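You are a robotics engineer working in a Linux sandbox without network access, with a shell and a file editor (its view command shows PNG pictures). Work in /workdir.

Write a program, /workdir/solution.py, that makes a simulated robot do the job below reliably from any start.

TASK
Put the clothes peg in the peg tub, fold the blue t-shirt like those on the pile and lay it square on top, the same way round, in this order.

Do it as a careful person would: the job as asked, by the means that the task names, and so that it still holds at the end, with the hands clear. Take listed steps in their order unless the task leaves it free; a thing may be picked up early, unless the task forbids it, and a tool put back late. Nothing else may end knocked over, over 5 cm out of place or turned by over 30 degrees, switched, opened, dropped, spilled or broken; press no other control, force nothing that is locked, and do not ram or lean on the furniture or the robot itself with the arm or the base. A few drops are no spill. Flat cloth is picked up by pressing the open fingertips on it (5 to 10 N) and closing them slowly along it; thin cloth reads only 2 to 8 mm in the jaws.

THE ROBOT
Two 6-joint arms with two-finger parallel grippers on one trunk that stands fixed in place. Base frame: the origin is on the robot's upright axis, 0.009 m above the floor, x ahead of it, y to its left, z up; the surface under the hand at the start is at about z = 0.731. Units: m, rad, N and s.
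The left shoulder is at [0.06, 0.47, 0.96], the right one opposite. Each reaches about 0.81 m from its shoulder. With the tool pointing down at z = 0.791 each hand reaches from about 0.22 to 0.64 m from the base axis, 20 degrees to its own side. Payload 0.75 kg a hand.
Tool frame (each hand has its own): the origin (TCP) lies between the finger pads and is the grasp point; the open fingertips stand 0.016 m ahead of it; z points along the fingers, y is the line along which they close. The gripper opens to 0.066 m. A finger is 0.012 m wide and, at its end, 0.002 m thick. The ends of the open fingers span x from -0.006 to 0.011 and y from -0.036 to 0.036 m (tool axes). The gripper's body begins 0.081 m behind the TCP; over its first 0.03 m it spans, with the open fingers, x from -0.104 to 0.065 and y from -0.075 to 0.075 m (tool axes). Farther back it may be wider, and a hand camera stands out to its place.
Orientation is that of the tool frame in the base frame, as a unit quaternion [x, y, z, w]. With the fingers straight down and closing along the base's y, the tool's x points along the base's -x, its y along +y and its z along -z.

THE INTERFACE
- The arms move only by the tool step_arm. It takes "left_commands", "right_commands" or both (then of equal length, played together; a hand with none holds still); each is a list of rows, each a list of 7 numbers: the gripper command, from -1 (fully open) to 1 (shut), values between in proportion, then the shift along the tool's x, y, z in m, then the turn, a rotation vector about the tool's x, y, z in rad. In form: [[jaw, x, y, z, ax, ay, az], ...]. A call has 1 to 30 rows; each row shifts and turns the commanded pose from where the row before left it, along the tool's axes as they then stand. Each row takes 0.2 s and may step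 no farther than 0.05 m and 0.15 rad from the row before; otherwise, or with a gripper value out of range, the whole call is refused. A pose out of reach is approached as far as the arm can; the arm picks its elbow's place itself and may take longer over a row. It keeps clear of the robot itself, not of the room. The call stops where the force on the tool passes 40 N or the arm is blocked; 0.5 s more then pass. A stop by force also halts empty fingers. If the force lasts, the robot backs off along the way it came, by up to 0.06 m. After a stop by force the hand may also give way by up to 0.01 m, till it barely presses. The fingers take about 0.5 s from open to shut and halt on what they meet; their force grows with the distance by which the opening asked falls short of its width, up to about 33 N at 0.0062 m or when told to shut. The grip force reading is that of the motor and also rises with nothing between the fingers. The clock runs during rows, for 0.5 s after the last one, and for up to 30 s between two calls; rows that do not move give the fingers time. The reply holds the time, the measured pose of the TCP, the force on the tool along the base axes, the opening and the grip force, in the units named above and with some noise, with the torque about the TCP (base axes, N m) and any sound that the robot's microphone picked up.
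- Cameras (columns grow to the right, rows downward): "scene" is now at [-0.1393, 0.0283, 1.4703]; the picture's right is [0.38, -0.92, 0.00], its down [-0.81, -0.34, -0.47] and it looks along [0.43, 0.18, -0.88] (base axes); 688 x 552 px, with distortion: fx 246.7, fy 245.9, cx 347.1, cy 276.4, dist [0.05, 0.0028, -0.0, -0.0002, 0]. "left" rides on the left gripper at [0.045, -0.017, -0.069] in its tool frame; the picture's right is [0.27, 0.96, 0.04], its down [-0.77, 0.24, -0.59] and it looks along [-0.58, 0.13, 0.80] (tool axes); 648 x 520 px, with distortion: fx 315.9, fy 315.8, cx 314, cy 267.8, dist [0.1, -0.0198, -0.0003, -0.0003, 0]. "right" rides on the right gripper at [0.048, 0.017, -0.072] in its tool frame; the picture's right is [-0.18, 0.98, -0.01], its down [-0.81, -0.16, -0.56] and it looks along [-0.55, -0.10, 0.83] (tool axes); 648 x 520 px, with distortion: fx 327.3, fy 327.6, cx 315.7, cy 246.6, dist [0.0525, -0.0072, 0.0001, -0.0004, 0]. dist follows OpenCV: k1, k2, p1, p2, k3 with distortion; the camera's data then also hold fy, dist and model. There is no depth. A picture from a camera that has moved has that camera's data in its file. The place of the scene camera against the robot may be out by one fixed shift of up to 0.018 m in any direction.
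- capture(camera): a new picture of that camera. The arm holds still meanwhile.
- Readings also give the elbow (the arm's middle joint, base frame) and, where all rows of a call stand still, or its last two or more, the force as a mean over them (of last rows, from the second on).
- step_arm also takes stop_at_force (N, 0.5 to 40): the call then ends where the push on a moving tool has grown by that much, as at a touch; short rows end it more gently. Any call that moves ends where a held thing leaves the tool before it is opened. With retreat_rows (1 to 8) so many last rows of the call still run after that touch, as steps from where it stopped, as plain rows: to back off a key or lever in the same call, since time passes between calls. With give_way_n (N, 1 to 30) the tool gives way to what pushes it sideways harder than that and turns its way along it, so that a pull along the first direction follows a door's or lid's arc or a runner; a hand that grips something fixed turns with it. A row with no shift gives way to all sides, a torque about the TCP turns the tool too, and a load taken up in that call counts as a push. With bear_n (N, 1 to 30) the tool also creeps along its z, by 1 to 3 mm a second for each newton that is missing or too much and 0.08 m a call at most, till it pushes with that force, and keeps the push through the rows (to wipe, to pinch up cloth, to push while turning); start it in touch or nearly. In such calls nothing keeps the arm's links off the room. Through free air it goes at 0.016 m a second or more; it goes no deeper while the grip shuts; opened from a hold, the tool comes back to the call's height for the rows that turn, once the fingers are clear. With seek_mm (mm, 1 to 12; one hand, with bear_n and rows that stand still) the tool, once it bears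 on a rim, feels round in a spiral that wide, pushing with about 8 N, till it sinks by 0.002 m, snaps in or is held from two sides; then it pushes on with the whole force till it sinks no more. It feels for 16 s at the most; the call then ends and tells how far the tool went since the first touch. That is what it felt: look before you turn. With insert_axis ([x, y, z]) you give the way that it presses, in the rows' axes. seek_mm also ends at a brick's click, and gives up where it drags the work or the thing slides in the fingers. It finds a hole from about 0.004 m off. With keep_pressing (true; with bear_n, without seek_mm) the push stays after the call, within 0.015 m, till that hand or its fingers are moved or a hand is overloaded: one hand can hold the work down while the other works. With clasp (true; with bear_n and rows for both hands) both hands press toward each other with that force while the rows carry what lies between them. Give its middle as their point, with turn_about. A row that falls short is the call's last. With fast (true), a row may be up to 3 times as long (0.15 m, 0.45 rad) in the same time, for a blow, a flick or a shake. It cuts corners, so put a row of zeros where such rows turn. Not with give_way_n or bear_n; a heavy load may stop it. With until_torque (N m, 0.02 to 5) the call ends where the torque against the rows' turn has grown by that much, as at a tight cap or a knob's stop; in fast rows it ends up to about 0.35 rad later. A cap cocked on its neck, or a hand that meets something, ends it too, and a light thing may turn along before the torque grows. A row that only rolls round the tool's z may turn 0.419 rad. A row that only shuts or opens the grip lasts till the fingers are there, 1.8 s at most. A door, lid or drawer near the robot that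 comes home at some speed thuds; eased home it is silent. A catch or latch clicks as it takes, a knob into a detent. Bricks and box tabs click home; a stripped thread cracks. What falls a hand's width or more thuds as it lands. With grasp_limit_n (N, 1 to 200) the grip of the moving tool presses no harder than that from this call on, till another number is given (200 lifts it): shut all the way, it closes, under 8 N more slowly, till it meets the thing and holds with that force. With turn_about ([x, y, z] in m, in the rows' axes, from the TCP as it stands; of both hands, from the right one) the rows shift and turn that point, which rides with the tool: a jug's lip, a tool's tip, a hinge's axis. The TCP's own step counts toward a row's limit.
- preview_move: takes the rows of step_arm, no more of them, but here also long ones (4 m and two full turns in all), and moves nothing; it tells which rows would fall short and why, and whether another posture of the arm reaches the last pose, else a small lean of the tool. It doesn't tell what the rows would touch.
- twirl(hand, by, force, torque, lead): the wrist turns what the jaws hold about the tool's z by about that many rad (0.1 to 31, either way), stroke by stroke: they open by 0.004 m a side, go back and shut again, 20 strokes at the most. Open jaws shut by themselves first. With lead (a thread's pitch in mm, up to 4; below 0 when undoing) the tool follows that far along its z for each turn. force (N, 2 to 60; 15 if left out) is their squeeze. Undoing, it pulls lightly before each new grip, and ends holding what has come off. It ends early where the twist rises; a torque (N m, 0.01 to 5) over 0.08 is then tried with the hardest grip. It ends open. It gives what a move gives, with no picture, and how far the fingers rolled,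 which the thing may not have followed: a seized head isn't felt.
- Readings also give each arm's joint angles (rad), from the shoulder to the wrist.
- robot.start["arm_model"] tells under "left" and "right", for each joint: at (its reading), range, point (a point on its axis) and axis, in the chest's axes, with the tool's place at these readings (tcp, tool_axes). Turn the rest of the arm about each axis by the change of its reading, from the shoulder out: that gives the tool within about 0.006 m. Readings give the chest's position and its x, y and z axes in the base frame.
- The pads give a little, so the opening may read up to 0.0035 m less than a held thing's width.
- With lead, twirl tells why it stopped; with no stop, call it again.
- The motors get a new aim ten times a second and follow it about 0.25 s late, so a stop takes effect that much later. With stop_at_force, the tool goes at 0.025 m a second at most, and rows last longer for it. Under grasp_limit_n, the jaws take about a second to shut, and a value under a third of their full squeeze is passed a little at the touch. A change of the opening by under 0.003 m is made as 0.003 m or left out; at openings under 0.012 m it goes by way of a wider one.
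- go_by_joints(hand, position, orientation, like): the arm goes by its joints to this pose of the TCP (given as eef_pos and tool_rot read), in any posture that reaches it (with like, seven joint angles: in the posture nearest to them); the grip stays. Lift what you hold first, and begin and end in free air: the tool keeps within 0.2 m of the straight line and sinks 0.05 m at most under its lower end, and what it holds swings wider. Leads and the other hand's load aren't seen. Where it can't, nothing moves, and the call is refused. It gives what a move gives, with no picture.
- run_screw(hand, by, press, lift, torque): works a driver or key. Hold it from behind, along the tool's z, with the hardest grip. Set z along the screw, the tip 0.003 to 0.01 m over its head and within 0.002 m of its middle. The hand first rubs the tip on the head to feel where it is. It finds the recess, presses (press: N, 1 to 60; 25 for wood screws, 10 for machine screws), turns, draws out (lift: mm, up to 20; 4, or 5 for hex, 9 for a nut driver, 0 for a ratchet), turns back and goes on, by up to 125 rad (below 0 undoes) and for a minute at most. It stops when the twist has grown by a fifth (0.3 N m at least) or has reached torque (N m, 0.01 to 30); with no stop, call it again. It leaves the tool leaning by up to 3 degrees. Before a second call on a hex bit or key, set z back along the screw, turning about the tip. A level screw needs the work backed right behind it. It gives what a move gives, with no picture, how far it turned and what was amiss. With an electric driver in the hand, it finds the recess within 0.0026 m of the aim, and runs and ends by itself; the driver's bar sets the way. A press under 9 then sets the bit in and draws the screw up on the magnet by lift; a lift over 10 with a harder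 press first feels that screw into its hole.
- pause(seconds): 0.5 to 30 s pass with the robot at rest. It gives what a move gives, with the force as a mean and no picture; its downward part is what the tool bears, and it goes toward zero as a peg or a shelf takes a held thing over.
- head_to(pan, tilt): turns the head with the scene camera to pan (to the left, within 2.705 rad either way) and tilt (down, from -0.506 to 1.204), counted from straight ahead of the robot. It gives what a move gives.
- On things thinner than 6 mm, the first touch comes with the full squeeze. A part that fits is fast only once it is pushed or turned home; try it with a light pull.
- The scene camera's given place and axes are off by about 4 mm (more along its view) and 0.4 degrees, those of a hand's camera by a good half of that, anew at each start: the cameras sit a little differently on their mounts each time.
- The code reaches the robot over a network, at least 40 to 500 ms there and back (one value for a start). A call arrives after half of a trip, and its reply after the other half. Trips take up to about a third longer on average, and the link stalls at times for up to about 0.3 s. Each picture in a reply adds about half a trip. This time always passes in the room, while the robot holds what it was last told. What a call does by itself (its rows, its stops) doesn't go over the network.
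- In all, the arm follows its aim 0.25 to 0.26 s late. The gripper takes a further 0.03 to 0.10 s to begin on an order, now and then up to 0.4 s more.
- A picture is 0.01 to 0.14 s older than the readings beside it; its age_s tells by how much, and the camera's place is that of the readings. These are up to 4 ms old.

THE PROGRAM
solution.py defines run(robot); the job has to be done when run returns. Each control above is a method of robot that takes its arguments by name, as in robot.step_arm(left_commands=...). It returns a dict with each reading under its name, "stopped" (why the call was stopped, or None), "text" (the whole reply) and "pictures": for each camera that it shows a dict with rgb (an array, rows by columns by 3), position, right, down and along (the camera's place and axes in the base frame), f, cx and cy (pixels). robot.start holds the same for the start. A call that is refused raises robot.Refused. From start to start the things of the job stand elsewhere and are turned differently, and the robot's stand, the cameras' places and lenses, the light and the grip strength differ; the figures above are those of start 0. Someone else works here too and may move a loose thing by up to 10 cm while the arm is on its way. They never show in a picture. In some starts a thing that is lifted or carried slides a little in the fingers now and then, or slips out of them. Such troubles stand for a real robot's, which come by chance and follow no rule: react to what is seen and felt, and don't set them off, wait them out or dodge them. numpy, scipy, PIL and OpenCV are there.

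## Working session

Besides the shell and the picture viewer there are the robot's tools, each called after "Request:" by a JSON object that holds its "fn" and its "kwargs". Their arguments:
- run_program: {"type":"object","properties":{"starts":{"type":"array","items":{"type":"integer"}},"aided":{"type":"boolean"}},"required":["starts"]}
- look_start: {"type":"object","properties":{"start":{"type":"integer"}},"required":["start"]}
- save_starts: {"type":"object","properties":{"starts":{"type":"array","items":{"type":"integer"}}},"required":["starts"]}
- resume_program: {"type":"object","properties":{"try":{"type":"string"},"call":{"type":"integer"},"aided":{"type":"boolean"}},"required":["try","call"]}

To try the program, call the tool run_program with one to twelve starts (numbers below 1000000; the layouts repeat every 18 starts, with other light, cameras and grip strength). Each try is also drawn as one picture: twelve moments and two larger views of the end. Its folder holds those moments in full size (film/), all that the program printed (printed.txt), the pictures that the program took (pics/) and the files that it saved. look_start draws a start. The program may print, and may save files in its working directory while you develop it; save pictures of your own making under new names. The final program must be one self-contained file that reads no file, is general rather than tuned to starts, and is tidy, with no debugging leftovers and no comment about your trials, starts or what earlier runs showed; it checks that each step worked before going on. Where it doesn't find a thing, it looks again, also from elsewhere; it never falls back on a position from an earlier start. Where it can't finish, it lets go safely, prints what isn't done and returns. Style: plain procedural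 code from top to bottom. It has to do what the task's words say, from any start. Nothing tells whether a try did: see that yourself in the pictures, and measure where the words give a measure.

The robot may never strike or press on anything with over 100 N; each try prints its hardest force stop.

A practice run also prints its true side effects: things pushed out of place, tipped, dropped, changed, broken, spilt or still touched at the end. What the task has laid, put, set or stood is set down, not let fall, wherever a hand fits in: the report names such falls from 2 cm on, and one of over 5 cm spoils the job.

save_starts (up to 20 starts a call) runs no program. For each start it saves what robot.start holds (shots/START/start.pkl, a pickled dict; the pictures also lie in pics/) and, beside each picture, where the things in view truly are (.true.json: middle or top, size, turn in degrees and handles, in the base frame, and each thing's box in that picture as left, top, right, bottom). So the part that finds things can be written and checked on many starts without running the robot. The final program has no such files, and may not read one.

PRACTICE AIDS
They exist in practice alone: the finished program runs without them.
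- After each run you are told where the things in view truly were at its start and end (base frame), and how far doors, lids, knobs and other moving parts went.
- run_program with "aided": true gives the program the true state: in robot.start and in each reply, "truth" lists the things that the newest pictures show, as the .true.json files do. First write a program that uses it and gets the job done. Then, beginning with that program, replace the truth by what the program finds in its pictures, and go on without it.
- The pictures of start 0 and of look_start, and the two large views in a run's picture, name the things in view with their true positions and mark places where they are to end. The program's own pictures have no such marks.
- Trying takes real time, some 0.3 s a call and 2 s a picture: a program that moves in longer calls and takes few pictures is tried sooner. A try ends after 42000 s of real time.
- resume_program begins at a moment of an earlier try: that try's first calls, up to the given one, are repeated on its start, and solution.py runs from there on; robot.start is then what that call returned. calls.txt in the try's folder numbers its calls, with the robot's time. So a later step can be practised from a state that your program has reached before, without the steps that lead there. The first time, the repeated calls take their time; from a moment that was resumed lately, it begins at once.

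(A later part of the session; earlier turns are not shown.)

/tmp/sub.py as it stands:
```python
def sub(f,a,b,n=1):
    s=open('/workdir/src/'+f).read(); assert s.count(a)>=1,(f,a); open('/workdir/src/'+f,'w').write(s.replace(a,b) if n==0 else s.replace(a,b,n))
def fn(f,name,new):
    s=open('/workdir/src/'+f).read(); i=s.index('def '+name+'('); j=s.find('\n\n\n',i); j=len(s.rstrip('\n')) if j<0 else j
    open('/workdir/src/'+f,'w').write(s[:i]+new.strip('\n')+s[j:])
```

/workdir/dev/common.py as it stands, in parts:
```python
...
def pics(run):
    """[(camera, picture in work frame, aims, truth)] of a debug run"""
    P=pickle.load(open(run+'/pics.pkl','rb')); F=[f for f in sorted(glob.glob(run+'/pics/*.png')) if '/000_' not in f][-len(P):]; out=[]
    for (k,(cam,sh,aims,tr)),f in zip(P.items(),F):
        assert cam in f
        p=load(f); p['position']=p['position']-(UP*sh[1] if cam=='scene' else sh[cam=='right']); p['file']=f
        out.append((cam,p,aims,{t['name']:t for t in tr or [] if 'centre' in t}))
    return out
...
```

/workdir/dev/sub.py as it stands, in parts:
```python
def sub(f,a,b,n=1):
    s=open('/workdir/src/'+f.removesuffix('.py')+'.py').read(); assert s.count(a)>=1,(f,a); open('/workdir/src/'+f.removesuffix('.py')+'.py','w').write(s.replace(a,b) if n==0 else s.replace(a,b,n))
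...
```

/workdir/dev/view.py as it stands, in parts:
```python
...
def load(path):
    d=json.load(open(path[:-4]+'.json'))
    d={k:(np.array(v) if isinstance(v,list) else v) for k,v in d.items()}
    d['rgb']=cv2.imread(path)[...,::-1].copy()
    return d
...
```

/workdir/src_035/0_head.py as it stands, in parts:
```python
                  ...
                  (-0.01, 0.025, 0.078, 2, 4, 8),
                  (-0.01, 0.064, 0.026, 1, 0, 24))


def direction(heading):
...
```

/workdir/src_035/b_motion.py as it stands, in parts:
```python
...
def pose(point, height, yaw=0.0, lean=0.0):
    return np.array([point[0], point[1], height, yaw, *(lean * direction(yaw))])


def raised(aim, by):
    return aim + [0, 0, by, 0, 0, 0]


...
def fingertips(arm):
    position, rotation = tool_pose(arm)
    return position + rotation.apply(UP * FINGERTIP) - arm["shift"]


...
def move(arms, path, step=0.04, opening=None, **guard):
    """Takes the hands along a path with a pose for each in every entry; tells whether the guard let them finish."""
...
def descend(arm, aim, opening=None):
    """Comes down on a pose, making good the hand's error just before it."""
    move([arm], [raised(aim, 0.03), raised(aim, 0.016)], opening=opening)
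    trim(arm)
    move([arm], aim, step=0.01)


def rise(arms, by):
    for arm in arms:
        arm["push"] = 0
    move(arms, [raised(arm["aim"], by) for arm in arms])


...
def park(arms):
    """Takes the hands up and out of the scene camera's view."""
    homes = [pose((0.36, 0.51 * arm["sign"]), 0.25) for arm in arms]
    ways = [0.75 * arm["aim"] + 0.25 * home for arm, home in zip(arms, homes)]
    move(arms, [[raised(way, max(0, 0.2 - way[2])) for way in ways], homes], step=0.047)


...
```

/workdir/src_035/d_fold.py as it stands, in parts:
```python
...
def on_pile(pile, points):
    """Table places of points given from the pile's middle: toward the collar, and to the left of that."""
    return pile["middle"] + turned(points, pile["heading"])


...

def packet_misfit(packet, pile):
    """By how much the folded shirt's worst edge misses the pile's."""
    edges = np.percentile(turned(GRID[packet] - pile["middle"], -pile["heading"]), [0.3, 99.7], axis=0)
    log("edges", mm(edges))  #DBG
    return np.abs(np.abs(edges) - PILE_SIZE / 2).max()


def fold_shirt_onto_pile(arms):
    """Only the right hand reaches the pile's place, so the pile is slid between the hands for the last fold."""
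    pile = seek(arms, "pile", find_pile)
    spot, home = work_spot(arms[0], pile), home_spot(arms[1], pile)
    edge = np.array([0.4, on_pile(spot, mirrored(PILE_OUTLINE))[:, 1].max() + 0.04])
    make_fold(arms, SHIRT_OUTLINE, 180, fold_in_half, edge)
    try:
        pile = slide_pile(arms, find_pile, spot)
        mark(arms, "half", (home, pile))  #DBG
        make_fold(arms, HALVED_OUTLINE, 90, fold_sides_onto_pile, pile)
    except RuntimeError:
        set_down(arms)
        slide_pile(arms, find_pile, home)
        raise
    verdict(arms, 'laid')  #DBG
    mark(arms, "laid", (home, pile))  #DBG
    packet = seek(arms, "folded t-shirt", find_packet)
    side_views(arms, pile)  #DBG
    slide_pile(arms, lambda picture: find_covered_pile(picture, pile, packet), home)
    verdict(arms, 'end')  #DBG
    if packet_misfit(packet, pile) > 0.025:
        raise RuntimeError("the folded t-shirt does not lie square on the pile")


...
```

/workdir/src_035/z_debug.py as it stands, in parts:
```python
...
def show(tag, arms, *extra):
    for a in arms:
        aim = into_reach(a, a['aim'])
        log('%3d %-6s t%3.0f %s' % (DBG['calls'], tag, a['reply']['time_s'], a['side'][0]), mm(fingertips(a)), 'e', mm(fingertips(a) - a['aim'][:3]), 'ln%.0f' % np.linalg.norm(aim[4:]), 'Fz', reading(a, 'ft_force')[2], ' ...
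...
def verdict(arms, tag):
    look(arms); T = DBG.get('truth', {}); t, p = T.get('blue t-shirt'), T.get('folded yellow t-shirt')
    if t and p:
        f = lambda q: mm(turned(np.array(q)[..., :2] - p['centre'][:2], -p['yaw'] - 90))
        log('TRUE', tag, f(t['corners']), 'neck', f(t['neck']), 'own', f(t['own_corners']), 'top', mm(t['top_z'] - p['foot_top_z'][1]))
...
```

```bash
cd /workdir; grep -h " pat " runs/036_*/log.txt | grep -v TRUE | cut -c1-120; cat dev/common.py; cat dev/cu.py; ls runs/036_start400 runs/036_start400/pics | head -60; python3 - <<'E'
import pickle
P=pickle.load(open('/workdir/runs/035_start400/pics.pkl','rb'))
k=[k for k in P if P[k][0]=='scene'][-3]
for t in P[k][3]: print(t)
E
```

```text
165 pat    t281 r [299, -133, 55] e [-2, 2, 0] ln10 Fz 1.3 mx0.04 w 45.1
153 pat    t239 r [294, -145, 55] e [-1, 0, 0] ln10 Fz 0.0 mx0.03 w 44.8
159 pat    t253 r [342, -139, 55] e [-2, 1, 0] ln10 Fz 1.0 mx0.00 w 45.1
147 pat    t258 r [344, -132, 54] e [0, 0, -1] ln10 Fz 2.3 mx0.03 w 44.7
151 pat    t308 r [256, -134, 56] e [0, 0, 1] ln10 Fz 1.3 mx0.02 w 45.3
131 pat    t207 r [313, -160, 56] e [1, -1, 1] ln10 Fz 2.0 mx0.03 w 45.2
150 pat    t213 r [280, -148, 53] e [-1, 2, -2] ln10 Fz 2.1 mx0.02 w 44.6
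183 pat    t285 r [284, -131, 54] e [2, 0, -1] ln10 Fz 1.5 mx0.06 w 45.1
150 pat    t240 r [259, -131, 54] e [-2, 1, -1] ln10 Fz 1.7 mx0.06 w 44.8
153 pat    t241 r [342, -139, 55] e [-1, 2, 0] ln10 Fz 2.6 mx0.00 w 45.2
171 pat    t289 r [316, -141, 57] e [-1, 1, 2] ln10 Fz 0.2 mx0.05 w 44.7
135 pat    t221 r [297, -137, 56] e [-2, 2, 1] ln10 Fz 0.4 mx0.01 w 44.8
import sys,glob,pickle,json,os
sys.path.insert(0,'/workdir/dev')
from view import load
exec(open('/workdir/src/0_head.py').read()+open('/workdir/src/a_vision.py').read())
def pics(run):
    """[(camera, picture in work frame, aims, truth)] of a debug run"""
    P=pickle.load(open(run+'/pics.pkl','rb')); F=[f for f in sorted(glob.glob(run+'/pics/*.png')) if '/000_' not in f][-len(P):]; out=[]
    for (k,(cam,sh,aims,tr)),f in zip(P.items(),F):
        assert cam in f
        p=load(f); p['position']=p['position']-(UP*sh[1] if cam=='scene' else sh[cam=='right']); p['file']=f
        out.append((cam,p,aims,{t['name']:t for t in tr or [] if 'centre' in t}))
    return out
def crop(a,c,h,size=200):
    j,i=np.int32((np.array(c[:2])-GRID[0,0])/CELL); a=np.pad(a,[(150,150)]*2+[(0,0)]*(a.ndim-2))[150+i-h:150+i+h,150+j-h:150+j+h]
    a=np.uint8(np.clip(a if a.ndim==3 else np.dstack([a]*3),0,255)); return cv2.resize(a.transpose(1,0,2)[::-1,::-1],(size,size),interpolation=cv2.INTER_CUBIC)
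def save(im): cv2.imwrite('/workdir/dev/t.png',im[...,::-1])
import sys,glob,cv2,numpy as np,os
S=int(os.environ.get('S',260)); ims=[]
for run in sorted(sum([glob.glob('/workdir/runs/'+a+'*') for a in sys.argv[1:]],[])):
    if not os.path.exists(run+'/laid.pkl'): continue
    for c in os.environ.get('K','left right').split():
        im=cv2.imread(sorted(glob.glob(f'{run}/pics/*_{c}.png'))[-1])[::-1,::-1]; im=cv2.resize(im[190:],(S,S//2),interpolation=cv2.INTER_AREA); cv2.putText(im,run.split('start')[-1]+c[0],(4,16),0,.55,(255,255,255),2); ims.append(im)
C=int(os.environ.get('C',6)); ims+=[0*ims[0]]*(-len(ims)%C)
cv2.imwrite('/workdir/dev/t.png',np.vstack([np.hstack(ims[i:i+C]) for i in range(0,len(ims),C)]))
runs/036_start400:
calls.txt
film
film.png
half.pkl
laid.pkl
log.txt
peg.pkl
pics
pics.pkl
printed.txt
solution.py

runs/036_start400/pics:
000_left.json
000_left.png
000_right.json
000_right.png
000_scene.json
000_scene.png
003_scene.json
003_scene.png
005_right.json
005_right.png
018_scene.json
018_scene.png
020_left.json
020_left.png
028_scene.json
028_scene.png
030_left.json
030_left.png
034_scene.json
034_scene.png
035_scene.json
035_scene.png
036_scene.json
036_scene.png
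039_right.json
039_right.png
042_right.json
042_right.png
056_scene.json
056_scene.png
057_scene.json
057_scene.png
060_left.json
060_left.png
069_scene.json
069_scene.png
077_left.json
077_left.png
081_scene.json
081_scene.png
082_scene.json
082_scene.png
083_scene.json
083_scene.png
109_scene.json
109_scene.png
{'name': 'clothes peg', 'centre': [0.562, 0.296, 0.75], 'size': [0.07, 0.02, 0.015], 'yaw': -176.0, 'tilt': 0, 'foot_top_z': [0.742, 0.758]}
{'name': 'peg tub', 'top': [0.566, 0.3, 0.742], 'size': [0.082, 0.102], 'yaw': -87.0}
{'name': 'blue t-shirt', 'centre': [0.379, -0.328, 0.797], 'corners': [[0.463, -0.458, 0.793], [0.495, -0.26, 0.795], [0.29, -0.226, 0.803], [0.268, -0.361, 0.821]], 'top_z': 0.832, 'own_corners': [[0.454, -0.328, 0.783], [0.475, -0.366, 0.781], [0.443, -0.321, 0.787], [0.378, -0.366, 0.798]], 'lies_open': 0.28, 'neck': [0.491, -0.353, 0.784]}
{'name': 'vinegar bottle', 'centre': [0.375, 0.447, 0.788], 'size': [0.043, 0.043, 0.098], 'yaw': -32.0, 'tilt': 0, 'foot_top_z': [0.738, 0.837]}
{'name': 'oil bottle', 'centre': [0.304, 0.463, 0.788], 'size': [0.043, 0.043, 0.098], 'yaw': -53.0, 'tilt': 0, 'foot_top_z': [0.738, 0.837]}
{'name': 'cruet stand', 'centre': [0.415, 0.597, 0.804], 'size': [0.15, 0.112, 0.131], 'yaw': -127.0, 'tilt': 0, 'foot_top_z': [0.739, 0.869]}
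{'name': 'pepper shaker', 'centre': [0.238, 0.577, 0.763], 'size': [0.03, 0.03, 0.05], 'yaw': -132.0, 'tilt': 0, 'foot_top_z': [0.738, 0.788]}
{'name': 'shaker cap', 'centre': [0.23, 0.499, 0.747], 'size': [0.03, 0.03, 0.017], 'yaw': -134.0, 'tilt': 0, 'foot_top_z': [0.739, 0.756]}
{'name': 'shaker cap', 'centre': [0.25, 0.414, 0.747], 'size': [0.03, 0.03, 0.017], 'yaw': -47.0, 'tilt': 0, 'foot_top_z': [0.739, 0.756]}
{'name': 'folded yellow t-shirt', 'centre': [0.383, -0.334, 0.77], 'size': [0.189, 0.229, 0.021], 'yaw': -102.0, 'tilt': 0, 'foot_top_z': [0.759, 0.78]}
{'name': 'green cap', 'centre': [0.522, 0.578, 0.748], 'size': [0.025, 0.025, 0.02], 'yaw': -40.0, 'tilt': 0, 'foot_top_z': [0.738, 0.758]}
{'name': 'red cap', 'centre': [0.542, 0.523, 0.748], 'size': [0.025, 0.025, 0.02], 'yaw': -49.0, 'tilt': 0, 'foot_top_z': [0.738, 0.758]}
{'name': 'salt shaker', 'centre': [0.231, 0.674, 0.763], 'size': [0.03, 0.03, 0.05], 'yaw': -127.0, 'tilt': 0, 'foot_top_z': [0.738, 0.788]}
{'name': 'folded white t-shirt', 'centre': [0.38, -0.338, 0.748], 'size': [0.189, 0.229, 0.021], 'yaw': -102.0, 'tilt': 0, 'foot_top_z': [0.736, 0.761]}
{'name': 'peg tub', 'centre': [0.566, 0.3, 0.758], 'size': [0.097, 0.117, 0.04], 'yaw': -87.0, 'tilt': 0, 'foot_top_z': [0.739, 0.778]}
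{'name': 'cruet leaflet', 'centre': [0.743, 0.674, 0.872], 'size': [0.424, 0.194, 0.268], 'yaw': -91.0, 'tilt': 0, 'foot_top_z': [0.738, 1.006]}
```

```bash
cd /workdir && cat dev/sub.py && python3 - <<'E'
exec(open('/workdir/dev/sub.py').read())
import inspect
sub('0_head','''                  (-0.01, 0.064, 0.026, 1, 0, 24))
''','''                  (-0.01, 0.064, 0.026, 1, 0, 24))
PAT_SPOTS, PAT_HEIGHT = ((-0.085, -0.045), (-0.085, 0.05)), 0.055
''') if 'src/' in open('/workdir/dev/sub.py').read() else print('check helper')
E
tail -c 900 src/0_head.py | head -12
```

```text
def sub(f,a,b,n=1):
    s=open('/workdir/src/'+f.removesuffix('.py')+'.py').read(); assert s.count(a)>=1,(f,a); open('/workdir/src/'+f.removesuffix('.py')+'.py','w').write(s.replace(a,b) if n==0 else s.replace(a,b,n))
def fn(f,name,new):
    s=open('/workdir/src/'+f.removesuffix('.py')+'.py').read(); i=s.index('def '+name+'('); j=s.find('\n\n\n',i); j=len(s.rstrip('\n')) if j<0 else j
    open('/workdir/src/'+f.removesuffix('.py')+'.py','w').write(s[:i]+new.strip('\n')+s[j:])
s the fold's turn, its slope
# and the tilt of the hands.
SIDE_FOLD_PATH = ((-0.002, 0.072, 0.37, 3, 0, 0),
                  (-0.002, 0.06, 0.315, 3, 0, 0),
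                  (0.002, -0.033, 0.222, 5, 4, 0),
                  (0.005, -0.115, 0.173, 8, 11, 0),
                  (-0.002, -0.041, 0.141, 5, 8, 0),
                  (-0.01, 0.025, 0.078, 2, 4, 8),
                  (-0.01, 0.064, 0.026, 1, 0, 24))
PAT_SPOTS, PAT_HEIGHT = ((-0.085, -0.045), (-0.085, 0.05)), 0.055
```

```bash
cd /workdir && python3 - <<'E'
exec(open('/workdir/dev/sub.py').read())
sub('d_fold','''def packet_misfit(''','''def pat_down(arm, pile):
    """Flattens the thick near fold of the laid shirt with the open fingertips."""
    for spot in on_pile(pile, PAT_SPOTS):
        aim = pose(spot, PAT_HEIGHT, pile["heading"])
        move([arm], raised(aim, 0.08), opening=0.045)
        descend(arm, aim)
        show("pat", [arm])  #DBG
        rise([arm], 0.08)
    park([arm])


def packet_misfit(''')
sub('d_fold','''    verdict(arms, 'laid')  #DBG
''','''    verdict(arms, 'loose')  #DBG
    pat_down(arms[1], pile)
    verdict(arms, 'laid')  #DBG
''')
E
python3 dev/b.py
```

```text
(no output)
```

Request:
{"fn": "run_program", "kwargs": {"starts": [415,416,417,418,419,420,421,422,423,424,425,426], "aided": true}}

```text
start 415: the program ran to its end; ended at 334 s after 207 calls; force stops 0; side effects: none; picture: runs/037_start415/film.png
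truly, at the start (base frame, m): clothes peg middle [0.644, -0.111, 0.742], turned 12.0 degrees; peg tub top [0.457, 0.377, 0.737], turned -50.0 degrees; blue t-shirt middle [0.414, 0.082, 0.736], its own corners (two of the hem, then the upper outer ends) [[0.658, -0.051, 0.735], [0.618, 0.278, 0.735], [0.378, 0.163, 0.748], [0.321, -0.174, 0.735]], the middle of its top edge [0.213, 0.07, 0.735], 95% lying open; folded yellow t-shirt middle [0.395, -0.312, 0.764], turned -77.0 degrees; peg tub middle [0.457, 0.377, 0.752], turned -50.0 degrees; folded white t-shirt middle [0.394, -0.304, 0.743], turned -79.0 degrees; oil bottle middle [0.283, 0.422, 0.786], turned -77.0 degrees; vinegar bottle middle [0.372, 0.475, 0.786], turned -89.0 degrees; red cap middle [0.425, 0.536, 0.744], turned -118.0 degrees
truly, at the end (base frame, m): blue t-shirt middle [0.369, -0.3, 0.787], its own corners (two of the hem, then the upper outer ends) [[0.436, -0.27, 0.776], [0.438, -0.322, 0.783], [0.41, -0.266, 0.775], [0.395, -0.326, 0.784]], the middle of its top edge [0.491, -0.287, 0.776], 29% lying open; folded yellow t-shirt middle [0.39, -0.298, 0.764], turned -78.0 degrees; folded white t-shirt middle [0.392, -0.292, 0.743], turned -79.0 degrees

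start 416: the program ran to its end; ended at 372 s after 222 calls; force stops 0; side effects: none; picture: runs/037_start416/film.png
truly, at the start (base frame, m): clothes peg middle [0.546, -0.133, 0.743], turned 3.0 degrees; peg tub top [0.541, 0.366, 0.739], turned -102.0 degrees; blue t-shirt middle [0.437, 0.065, 0.737], its own corners (two of the hem, then the upper outer ends) [[0.673, -0.096, 0.737], [0.666, 0.237, 0.737], [0.318, 0.315, 0.738], [0.328, -0.189, 0.738]], the middle of its top edge [0.235, 0.061, 0.737], 100% lying open; oil bottle middle [0.385, 0.476, 0.79], turned -104.0 degrees; peg tub middle [0.541, 0.366, 0.754], turned -102.0 degrees; vinegar bottle middle [0.465, 0.481, 0.79], turned -73.0 degrees; shaker cap middle [0.246, 0.43, 0.745], turned -131.0 degrees; folded yellow t-shirt middle [0.37, -0.349, 0.766], turned -97.0 degrees; folded white t-shirt middle [0.368, -0.351, 0.745], turned -100.0 degrees; shaker cap middle [0.224, 0.555, 0.745], turned -72.0 degrees; red cap middle [0.538, 0.557, 0.746], turned -97.0 degrees; cruet stand middle [0.378, 0.609, 0.809], turned -89.0 degrees; pepper shaker middle [0.256, 0.617, 0.763], turned -100.0 degrees
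truly, at the end (base frame, m): blue t-shirt middle [0.365, -0.352, 0.789], its own corners (two of the hem, then the upper outer ends) [[0.464, -0.344, 0.778], [0.437, -0.384, 0.788], [0.424, -0.327, 0.777], [0.367, -0.393, 0.786]], the middle of its top edge [0.479, -0.376, 0.778], 29% lying open; folded yellow t-shirt middle [0.374, -0.356, 0.766], turned -101.0 degrees; folded white t-shirt middle [0.372, -0.358, 0.745], turned -103.0 degrees

start 417: the program ran to its end; ended at 339 s after 221 calls; force stops 0; side effects: none; picture: runs/037_start417/film.png
truly, at the start (base frame, m): clothes peg middle [0.485, -0.141, 0.743], turned -14.0 degrees; peg tub top [0.563, 0.371, 0.739], turned -56.0 degrees; blue t-shirt middle [0.428, 0.075, 0.739], its own corners (two of the hem, then the upper outer ends) [[0.664, -0.081, 0.737], [0.643, 0.25, 0.737], [0.29, 0.312, 0.737], [0.368, -0.065, 0.763]], the middle of its top edge [0.224, 0.053, 0.737], 94% lying open; oil bottle middle [0.339, 0.437, 0.786], turned -117.0 degrees; vinegar bottle middle [0.426, 0.437, 0.786], turned -137.0 degrees; folded yellow t-shirt middle [0.405, -0.332, 0.766], turned -72.0 degrees; shaker cap middle [0.233, 0.454, 0.744], turned -75.0 degrees; peg tub middle [0.563, 0.371, 0.755], turned -56.0 degrees; folded white t-shirt middle [0.403, -0.323, 0.745], turned -75.0 degrees; shaker cap middle [0.237, 0.524, 0.744], turned -95.0 degrees
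truly, at the end (base frame, m): blue t-shirt middle [0.382, -0.336, 0.789], its own corners (two of the hem, then the upper outer ends) [[0.458, -0.285, 0.778], [0.452, -0.317, 0.78], [0.403, -0.278, 0.777], [0.42, -0.344, 0.785]], the middle of its top edge [0.497, -0.314, 0.778], 29% lying open; folded yellow t-shirt middle [0.405, -0.333, 0.766], turned -73.0 degrees; folded white t-shirt middle [0.406, -0.328, 0.745], turned -74.0 degrees

start 418: the program ran to its end; ended at 338 s after 228 calls; force stops 0; side effects: none; picture: runs/037_start418/film.png
truly, at the start (base frame, m): clothes peg middle [0.592, -0.2, 0.746], turned -7.0 degrees; peg tub top [0.566, 0.3, 0.742], turned -87.0 degrees; blue t-shirt middle [0.417, 0.041, 0.741], its own corners (two of the hem, then the upper outer ends) [[0.644, -0.13, 0.74], [0.652, 0.202, 0.741], [0.308, 0.265, 0.746], [0.295, -0.207, 0.741]], the middle of its top edge [0.215, 0.048, 0.74], 100% lying open; shaker cap middle [0.25, 0.414, 0.747], turned -47.0 degrees; vinegar bottle middle [0.375, 0.447, 0.788], turned -32.0 degrees; peg tub middle [0.566, 0.3, 0.758], turned -87.0 degrees; oil bottle middle [0.304, 0.463, 0.788], turned -53.0 degrees; folded yellow t-shirt middle [0.379, -0.334, 0.77], turned -100.0 degrees; folded white t-shirt middle [0.378, -0.336, 0.748], turned -103.0 degrees
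truly, at the end (base frame, m): blue t-shirt middle [0.377, -0.319, 0.794], its own corners (two of the hem, then the upper outer ends) [[0.471, -0.295, 0.782], [0.458, -0.354, 0.782], [0.44, -0.303, 0.781], [0.378, -0.358, 0.8]], the middle of its top edge [0.491, -0.33, 0.782], 28% lying open; folded yellow t-shirt middle [0.384, -0.324, 0.77], turned -99.0 degrees; folded white t-shirt middle [0.38, -0.328, 0.748], turned -100.0 degrees

start 419: the program ran to its end; ended at 398 s after 240 calls; force stops 0; side effects: none; picture: runs/037_start419/film.png
truly, at the start (base frame, m): clothes peg middle [0.441, -0.191, 0.742], turned -42.0 degrees; peg tub top [0.654, 0.258, 0.737], turned -93.0 degrees; blue t-shirt middle [0.434, 0.04, 0.737], its own corners (two of the hem, then the upper outer ends) [[0.646, -0.152, 0.735], [0.675, 0.18, 0.736], [0.337, 0.294, 0.736], [0.269, -0.148, 0.735]], the middle of its top edge [0.285, 0.085, 0.745], 95% lying open; oil bottle middle [0.375, 0.422, 0.786], turned -102.0 degrees; vinegar bottle middle [0.472, 0.387, 0.786], turned -61.0 degrees; shaker cap middle [0.262, 0.411, 0.743], turned -105.0 degrees; folded yellow t-shirt middle [0.377, -0.36, 0.765], turned -99.0 degrees; folded white t-shirt middle [0.375, -0.361, 0.744], turned -101.0 degrees; peg tub middle [0.654, 0.258, 0.752], turned -93.0 degrees; shaker cap middle [0.267, 0.51, 0.743], turned -81.0 degrees
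truly, at the end (base frame, m): blue t-shirt middle [0.372, -0.365, 0.787], its own corners (two of the hem, then the upper outer ends) [[0.467, -0.367, 0.777], [0.436, -0.417, 0.777], [0.399, -0.344, 0.776], [0.404, -0.401, 0.785]], the middle of its top edge [0.483, -0.402, 0.778], 30% lying open; folded yellow t-shirt middle [0.383, -0.368, 0.765], turned -105.0 degrees; folded white t-shirt middle [0.382, -0.37, 0.744], turned -106.0 degrees

start 420: the program ran to its end; ended at 339 s after 220 calls; force stops 0; side effects: none; picture: runs/037_start420/film.png
truly, at the start (base frame, m): clothes peg middle [0.554, -0.206, 0.743], turned 8.0 degrees; peg tub top [0.588, 0.268, 0.738], turned -111.0 degrees; blue t-shirt middle [0.446, 0.021, 0.736], its own corners (two of the hem, then the upper outer ends) [[0.664, -0.163, 0.736], [0.689, 0.169, 0.736], [0.35, 0.281, 0.737], [0.312, -0.222, 0.737]], the middle of its top edge [0.243, 0.036, 0.736], 100% lying open; folded yellow t-shirt middle [0.366, -0.365, 0.765], turned -94.0 degrees; folded white t-shirt middle [0.365, -0.362, 0.744], turned -97.0 degrees; oil bottle middle [0.403, 0.398, 0.788], turned -90.0 degrees; shaker cap middle [0.282, 0.401, 0.744], turned -75.0 degrees; vinegar bottle middle [0.507, 0.378, 0.788], turned -96.0 degrees; peg tub middle [0.588, 0.268, 0.754], turned -111.0 degrees
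truly, at the end (base frame, m): blue t-shirt middle [0.382, -0.363, 0.79], its own corners (two of the hem, then the upper outer ends) [[0.477, -0.345, 0.777], [0.458, -0.378, 0.778], [0.442, -0.356, 0.776], [0.402, -0.399, 0.793]], the middle of its top edge [0.493, -0.376, 0.772], 29% lying open; folded yellow t-shirt middle [0.373, -0.368, 0.765], turned -100.0 degrees; folded white t-shirt middle [0.373, -0.367, 0.744], turned -101.0 degrees

start 421: the program ran to its end; ended at 461 s after 228 calls; force stops 0; side effects: none; picture: runs/037_start421/film.png
truly, at the start (base frame, m): clothes peg middle [0.531, -0.106, 0.747], turned -3.0 degrees; peg tub top [0.492, 0.349, 0.743], turned -72.0 degrees; blue t-shirt middle [0.413, 0.095, 0.741], its own corners (two of the hem, then the upper outer ends) [[0.656, -0.054, 0.74], [0.632, 0.278, 0.741], [0.28, 0.339, 0.742], [0.317, -0.165, 0.742]], the middle of its top edge [0.211, 0.081, 0.74], 100% lying open; peg tub middle [0.492, 0.349, 0.758], turned -72.0 degrees; oil bottle middle [0.293, 0.474, 0.795], turned -75.0 degrees; folded yellow t-shirt middle [0.49, -0.296, 0.77], turned -76.0 degrees; folded white t-shirt middle [0.489, -0.287, 0.749], turned -79.0 degrees; vinegar bottle middle [0.393, 0.504, 0.795], turned -79.0 degrees; shaker cap middle [0.236, 0.525, 0.749], turned -75.0 degrees
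truly, at the end (base frame, m): blue t-shirt middle [0.488, -0.301, 0.792], its own corners (two of the hem, then the upper outer ends) [[0.568, -0.27, 0.782], [0.562, -0.302, 0.784], [0.537, -0.266, 0.781], [0.526, -0.342, 0.796]], the middle of its top edge [0.606, -0.278, 0.782], 30% lying open; folded yellow t-shirt middle [0.496, -0.295, 0.77], turned -81.0 degrees; folded white t-shirt middle [0.496, -0.29, 0.749], turned -81.0 degrees

start 422: the program ran to its end; ended at 353 s after 238 calls; force stops 0; side effects: none; picture: runs/037_start422/film.png
truly, at the start (base frame, m): clothes peg middle [0.557, -0.214, 0.743], turned 4.0 degrees; peg tub top [0.546, 0.357, 0.74], turned -119.0 degrees; blue t-shirt middle [0.423, 0.035, 0.739], its own corners (two of the hem, then the upper outer ends) [[0.647, -0.137, 0.737], [0.655, 0.195, 0.737], [0.308, 0.286, 0.738], [0.38, -0.118, 0.762]], the middle of its top edge [0.223, 0.033, 0.737], 98% lying open; oil bottle middle [0.353, 0.422, 0.786], turned -133.0 degrees; folded yellow t-shirt middle [0.329, -0.361, 0.767], turned -86.0 degrees; vinegar bottle middle [0.444, 0.428, 0.786], turned -67.0 degrees; folded white t-shirt middle [0.33, -0.355, 0.745], turned -89.0 degrees; peg tub middle [0.546, 0.357, 0.756], turned -119.0 degrees; shaker cap middle [0.234, 0.447, 0.744], turned -44.0 degrees; shaker cap middle [0.244, 0.534, 0.744], turned -78.0 degrees; pepper shaker middle [0.259, 0.594, 0.761], turned -58.0 degrees; cruet stand middle [0.407, 0.59, 0.803], turned -78.0 degrees
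truly, at the end (base frame, m): blue t-shirt middle [0.315, -0.351, 0.789], its own corners (two of the hem, then the upper outer ends) [[0.396, -0.315, 0.778], [0.405, -0.38, 0.78], [0.376, -0.317, 0.778], [0.331, -0.375, 0.787]], the middle of its top edge [0.43, -0.342, 0.779], 29% lying open; folded yellow t-shirt middle [0.33, -0.36, 0.767], turned -85.0 degrees; folded white t-shirt middle [0.331, -0.354, 0.745], turned -89.0 degrees

start 423: the program ran to its end; ended at 435 s after 232 calls; force stops 0; side effects: none; picture: runs/037_start423/film.png
truly, at the start (base frame, m): clothes peg middle [0.447, -0.157, 0.743], turned 21.0 degrees; peg tub top [0.397, 0.353, 0.738], turned -85.0 degrees; blue t-shirt middle [0.411, 0.063, 0.737], its own corners (two of the hem, then the upper outer ends) [[0.641, -0.107, 0.736], [0.636, 0.226, 0.737], [0.288, 0.306, 0.736], [0.382, -0.036, 0.765]], the middle of its top edge [0.207, 0.051, 0.736], 96% lying open; peg tub middle [0.397, 0.353, 0.755], turned -85.0 degrees; oil bottle middle [0.346, 0.472, 0.786], turned -85.0 degrees; vinegar bottle middle [0.438, 0.467, 0.786], turned -110.0 degrees; folded yellow t-shirt middle [0.429, -0.324, 0.766], turned -92.0 degrees; folded white t-shirt middle [0.427, -0.324, 0.744], turned -94.0 degrees
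truly, at the end (base frame, m): blue t-shirt middle [0.431, -0.325, 0.789], its own corners (two of the hem, then the upper outer ends) [[0.526, -0.294, 0.784], [0.503, -0.344, 0.784], [0.487, -0.303, 0.777], [0.456, -0.368, 0.791]], the middle of its top edge [0.548, -0.329, 0.778], 30% lying open; folded yellow t-shirt middle [0.44, -0.318, 0.766], turned -92.0 degrees; folded white t-shirt middle [0.438, -0.319, 0.744], turned -92.0 degrees

start 424: the program ran to its end; ended at 396 s after 257 calls; force stops 0; side effects: none; picture: runs/037_start424/film.png
truly, at the start (base frame, m): clothes peg middle [0.481, -0.145, 0.749], turned -36.0 degrees; peg tub top [0.57, 0.334, 0.745], turned -81.0 degrees; blue t-shirt middle [0.435, 0.069, 0.744], its own corners (two of the hem, then the upper outer ends) [[0.66, -0.109, 0.743], [0.671, 0.224, 0.743], [0.327, 0.32, 0.743], [0.313, -0.063, 0.762]], the middle of its top edge [0.233, 0.069, 0.743], 100% lying open; oil bottle middle [0.34, 0.419, 0.797], turned -100.0 degrees; folded yellow t-shirt middle [0.45, -0.346, 0.772], turned -89.0 degrees; shaker cap middle [0.254, 0.444, 0.751], turned -135.0 degrees; folded white t-shirt middle [0.448, -0.342, 0.751], turned -92.0 degrees; peg tub middle [0.57, 0.334, 0.761], turned -81.0 degrees; vinegar bottle middle [0.465, 0.495, 0.797], turned -93.0 degrees
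truly, at the end (base frame, m): blue t-shirt middle [0.445, -0.349, 0.796], its own corners (two of the hem, then the upper outer ends) [[0.536, -0.323, 0.784], [0.528, -0.365, 0.784], [0.504, -0.322, 0.785], [0.464, -0.393, 0.796]], the middle of its top edge [0.564, -0.35, 0.784], 29% lying open; folded yellow t-shirt middle [0.456, -0.346, 0.772], turned -93.0 degrees; folded white t-shirt middle [0.454, -0.347, 0.751], turned -94.0 degrees

start 425: the program ran to its end; ended at 383 s after 206 calls; force stops 0; side effects: none; picture: runs/037_start425/film.png
truly, at the start (base frame, m): clothes peg middle [0.557, -0.247, 0.756], turned -19.0 degrees; peg tub top [0.514, 0.291, 0.752], turned -111.0 degrees; blue t-shirt middle [0.417, -0.033, 0.751], its own corners (two of the hem, then the upper outer ends) [[0.638, -0.214, 0.75], [0.568, -0.014, 0.775], [0.324, 0.23, 0.751], [0.287, -0.273, 0.75]], the middle of its top edge [0.218, -0.015, 0.75], 99% lying open; folded yellow t-shirt middle [0.383, -0.418, 0.779], turned -74.0 degrees; folded white t-shirt middle [0.381, -0.414, 0.758], turned -76.0 degrees; oil bottle middle [0.366, 0.344, 0.804], turned -129.0 degrees; vinegar bottle middle [0.442, 0.38, 0.804], turned -94.0 degrees; shaker cap middle [0.251, 0.384, 0.758], turned -48.0 degrees; peg tub middle [0.514, 0.291, 0.769], turned -111.0 degrees; shaker cap middle [0.292, 0.463, 0.758], turned -94.0 degrees; red cap middle [0.514, 0.405, 0.759], turned -51.0 degrees
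truly, at the end (base frame, m): blue t-shirt middle [0.385, -0.42, 0.803], its own corners (two of the hem, then the upper outer ends) [[0.465, -0.384, 0.791], [0.478, -0.428, 0.791], [0.423, -0.38, 0.791], [0.411, -0.455, 0.811]], the middle of its top edge [0.493, -0.391, 0.791], 29% lying open; folded yellow t-shirt middle [0.386, -0.416, 0.779], turned -75.0 degrees; folded white t-shirt middle [0.388, -0.413, 0.758], turned -77.0 degrees

start 426: the program ran to its end; ended at 305 s after 193 calls; force stops 0; side effects: none; picture: runs/037_start426/film.png
truly, at the start (base frame, m): clothes peg middle [0.462, -0.138, 0.746], turned 12.0 degrees; peg tub top [0.472, 0.372, 0.742], turned -57.0 degrees; blue t-shirt middle [0.41, 0.064, 0.74], its own corners (two of the hem, then the upper outer ends) [[0.65, -0.091, 0.74], [0.634, 0.242, 0.74], [0.284, 0.311, 0.741], [0.308, -0.193, 0.741]], the middle of its top edge [0.208, 0.055, 0.74], 100% lying open; peg tub middle [0.472, 0.372, 0.759], turned -57.0 degrees; oil bottle middle [0.323, 0.46, 0.788], turned -103.0 degrees; vinegar bottle middle [0.427, 0.47, 0.788], turned -69.0 degrees; folded yellow t-shirt middle [0.421, -0.323, 0.769], turned -84.0 degrees; folded white t-shirt middle [0.421, -0.318, 0.748], turned -87.0 degrees; red cap middle [0.464, 0.592, 0.748], turned -126.0 degrees; cruet stand middle [0.321, 0.615, 0.805], turned -97.0 degrees; pepper shaker middle [0.213, 0.609, 0.763], turned -72.0 degrees
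truly, at the end (base frame, m): blue t-shirt middle [0.412, -0.324, 0.793], its own corners (two of the hem, then the upper outer ends) [[0.488, -0.305, 0.786], [0.481, -0.338, 0.795], [0.451, -0.298, 0.781], [0.461, -0.366, 0.795]], the middle of its top edge [0.531, -0.332, 0.781], 28% lying open; folded yellow t-shirt middle [0.43, -0.322, 0.769], turned -89.0 degrees; folded white t-shirt middle [0.429, -0.319, 0.748], turned -88.0 degrees
```

```bash
cd /workdir && python3 dev/m.py 037 2>&1 | tail -30; for d in runs/037_*; do echo $d $(grep -h " pat " $d/log.txt | grep -o "Fz [-0-9.]*"); grep -h "TRUE \(loose\|end\)" $d/log.txt | sed 's/own.*top/top/'; grep -h "!\|FAIL\|edges" $d/log.txt | cut -c1-140; done
```

```text
415 R [-79 -90 -98] L [110 100  90] N [-132 -129 -117] F [ 98 100  99] pr [-31   0] fill 94 top 32 neck [101, -10] 
416 R [-79 -90 -99] L [103  98  89] N [-121 -116 -103] F [103 108 107] pr [-39  -1] fill 95 top 32 neck [106, 3] 
417 R [-79 -88 -95] L [97 98 93] N [-135 -134 -125] F [91 84 85] pr [-55  -2] fill 92 top 33 neck [93, -9] 
418 R [ -82  -88 -100] L [104  99  95] N [ -96 -108 -111] F [104  96 102] pr [-36   2] fill 88 top 46 neck [105, 10] 
419 R [-90 -92 -95] L [104 102 102] N [-125 -119 -112] F [108  99  99] pr [-46   0] fill 92 top 29 neck [105, -4] 
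420 R [-69 -86 -96] L [101 102 105] N [-91 -94 -94] F [124 106 122] pr [-23   8] fill 89 top 39 neck [120, 12] 
421 R [ -88  -97 -104] L [97 98 94] N [-111 -113 -107] F [119 106 118] pr [-36   0] fill 90 top 35 neck [112, -3] 
422 R [-81 -88 -97] L [111 106  95] N [-122 -118 -118] F [108  95 105] pr [-45   5] fill 91 top 34 neck [101, 9] 
423 R [ -82  -96 -107] L [96 94 90] N [-119 -115 -108] F [112 100 112] pr [-36  -6] fill 90 top 34 neck [109, -6] 
424 R [ -81  -95 -104] L [93 94 88] N [-110 -107 -110] F [113 101 114] pr [-35  -4] fill 90 top 34 neck [108, 1] 
425 R [ -79  -96 -107] L [98 94 91] N [-105 -105 -102] F [112 112 109] pr [-19  -3] fill 92 top 37 neck [109, -2] 
426 R [-81 -85 -86] L [94 94 93] N [-130 -125 -118] F [107 108 102] pr [-40  -4] fill 93 top 32 neck [102, -9] 
mean [ -81  -91  -99  101   98   94 -117 -115 -110  108  101  106  -37    0
   91   35] 
sd   [ 5  4  6  6  4  5 13 11  8  8  7 10  9  4  2  4]
runs/037_start415 Fz 1.9 Fz 2.0
TRUE loose [[85, -107], [95, 85], [-109, 98], [-130, -56]] neck [101, -9] top 47
TRUE end [[-132, -59], [86, -107], [94, 85], [-110, 101]] neck [101, -10] top 32
edges [[-130, -95], [99, 108]]
runs/037_start416 Fz 1.6 Fz 2.0
TRUE loose [[95, -101], [103, 88], [-96, 95], [-121, -64]] neck [106, 4] top 43
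TRUE end [[99, -99], [104, 84], [-95, 98], [-124, -67]] neck [107, 0] top 33
edges [[-118, -97], [109, 101]]
runs/037_start417 Fz 1.7 Fz 0.8
TRUE loose [[86, -98], [87, 94], [-119, 81], [-137, -67]] neck [93, -9] top 38
TRUE end [[-139, -67], [86, -97], [86, 94], [-121, 84]] neck [94, -9] top 33
edges [[-134, -92], [94, 98]]
runs/037_start418 Fz 0.6 Fz 0.6
TRUE loose [[-74, -86], [92, -106], [94, 92], [-109, 92]] neck [105, 10] top 48
TRUE end [[93, -107], [94, 93], [-113, 86], [-74, -88]] neck [107, 11] top 46
edges [[-111, -98], [106, 102]]
runs/037_start419 Fz 0.4 Fz 1.0
TRUE loose [[-121, -84], [92, -97], [95, 99], [-111, 79]] neck [105, -2] top 42
TRUE end [[91, -100], [96, 96], [-107, 90], [-123, -87]] neck [105, -7] top 30
edges [[-123, -94], [106, 103]]
runs/037_start420 Fz 0.6 Fz 1.6
TRUE loose [[-102, -62], [117, -74], [111, 104], [-99, 89]] neck [120, 13] top 48
TRUE end [[117, -74], [109, 106], [-96, 99], [-102, -62]] neck [120, 13] top 39
edges [[-95, -94], [123, 104]]
runs/037_start421 Fz 1.7 Fz 1.2
TRUE loose [[-108, -77], [99, -97], [104, 87], [-110, 81]] neck [112, -2] top 52
TRUE end [[-110, -84], [99, -97], [102, 88], [-113, 83]] neck [111, 0] top 35
edges [[-112, -102], [119, 97]]
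runs/037_start422 Fz 1.0 Fz 1.1
TRUE loose [[90, -95], [95, 96], [-110, 102], [-117, -66]] neck [102, 10] top 43
TRUE end [[-121, -70], [90, -95], [93, 99], [-110, 104]] neck [101, 9] top 33
edges [[-121, -95], [110, 108]]
runs/037_start423 Fz 0.7 Fz 2.7
TRUE loose [[-122, -72], [98, -113], [98, 88], [-109, 85]] neck [109, -6] top 40
TRUE end [[97, -115], [97, 86], [-114, 82], [-124, -74]] neck [108, -7] top 34
    ! drawn in right [0.258 0.305 0.29  0.    0.    0.   ]
    ! drawn in right [0.258 0.305 0.29  0.    0.    0.   ]
edges [[-117, -106], [113, 94]]
runs/037_start424 Fz 2.2 Fz 1.0
TRUE loose [[-109, -63], [98, -108], [98, 88], [-106, 85]] neck [109, 1] top 61
TRUE end [[98, -108], [98, 88], [-107, 90], [-112, -73]] neck [108, 2] top 34
edges [[-110, -103], [113, 93]]
runs/037_start425 Fz 1.3 Fz 1.8
TRUE loose [[100, -110], [105, 87], [-103, 81], [-107, -67]] neck [110, -1] top 43
TRUE end [[-107, -71], [99, -113], [102, 89], [-104, 90]] neck [110, -4] top 37
edges [[-105, -106], [111, 96]]
runs/037_start426 Fz 2.0 Fz 1.8
TRUE loose [[-117, -79], [100, -87], [96, 94], [-120, 76]] neck [103, -9] top 39
TRUE end [[98, -89], [95, 91], [-124, 78], [-120, -81]] neck [101, -12] top 32
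edges [[-126, -86], [107, 94]]
```

View /workdir/dev/t.png

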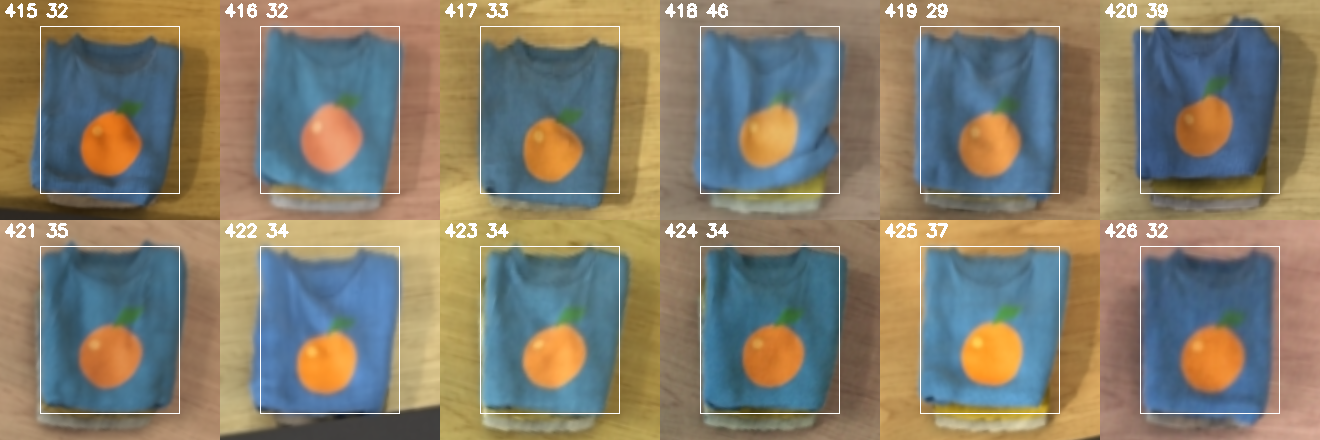

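```bash
cd /workdir && rm -rf src_037 && cp -r src src_037; cat dev/hd.py; python3 dev/hd.py 037
```

```text
"""hd.py RUNPREFIX.. : packet while still held"""
exec(open('/workdir/dev/common.py').read())
S=int(os.environ.get('S',260)); ims=[]
for run in sorted(sum([glob.glob('/workdir/runs/'+a+'*') for a in sys.argv[1:]],[])):
    if not os.path.exists(run+'/laid.pkl'): continue
    P=pics(run); K=list(pickle.load(open(run+'/pics.pkl','rb'))); b,_,(home,pile)=pickle.load(open(run+'/laid.pkl','rb'))
    p=[p for k,p in zip(K,P) if p[0]=='scene' and k<b][-1]
    v=top_view(p[1],.058); R=.2
    g=np.linspace(R,-R,S); pts=pile['middle']+turned(np.stack(np.meshgrid(g,g,indexing='ij'),-1),pile['heading'])
    im=np.uint8(np.clip(np.dstack([sample(v[...,c],pts) for c in range(3)]),0,255)); f=lambda x:int((R-x)/2/R*S)
    cv2.rectangle(im,(f(.0945),f(.1145)),(f(-.0945),f(-.1145)),(255,255,255),1); cv2.putText(im,run.split('start')[-1],(4,16),0,.55,(255,255,255),2); ims.append(im)
C=int(os.environ.get('C',6)); ims+=[0*ims[0]]*(-len(ims)%C); save(np.vstack([np.hstack(ims[i:i+C]) for i in range(0,len(ims),C)]))
```

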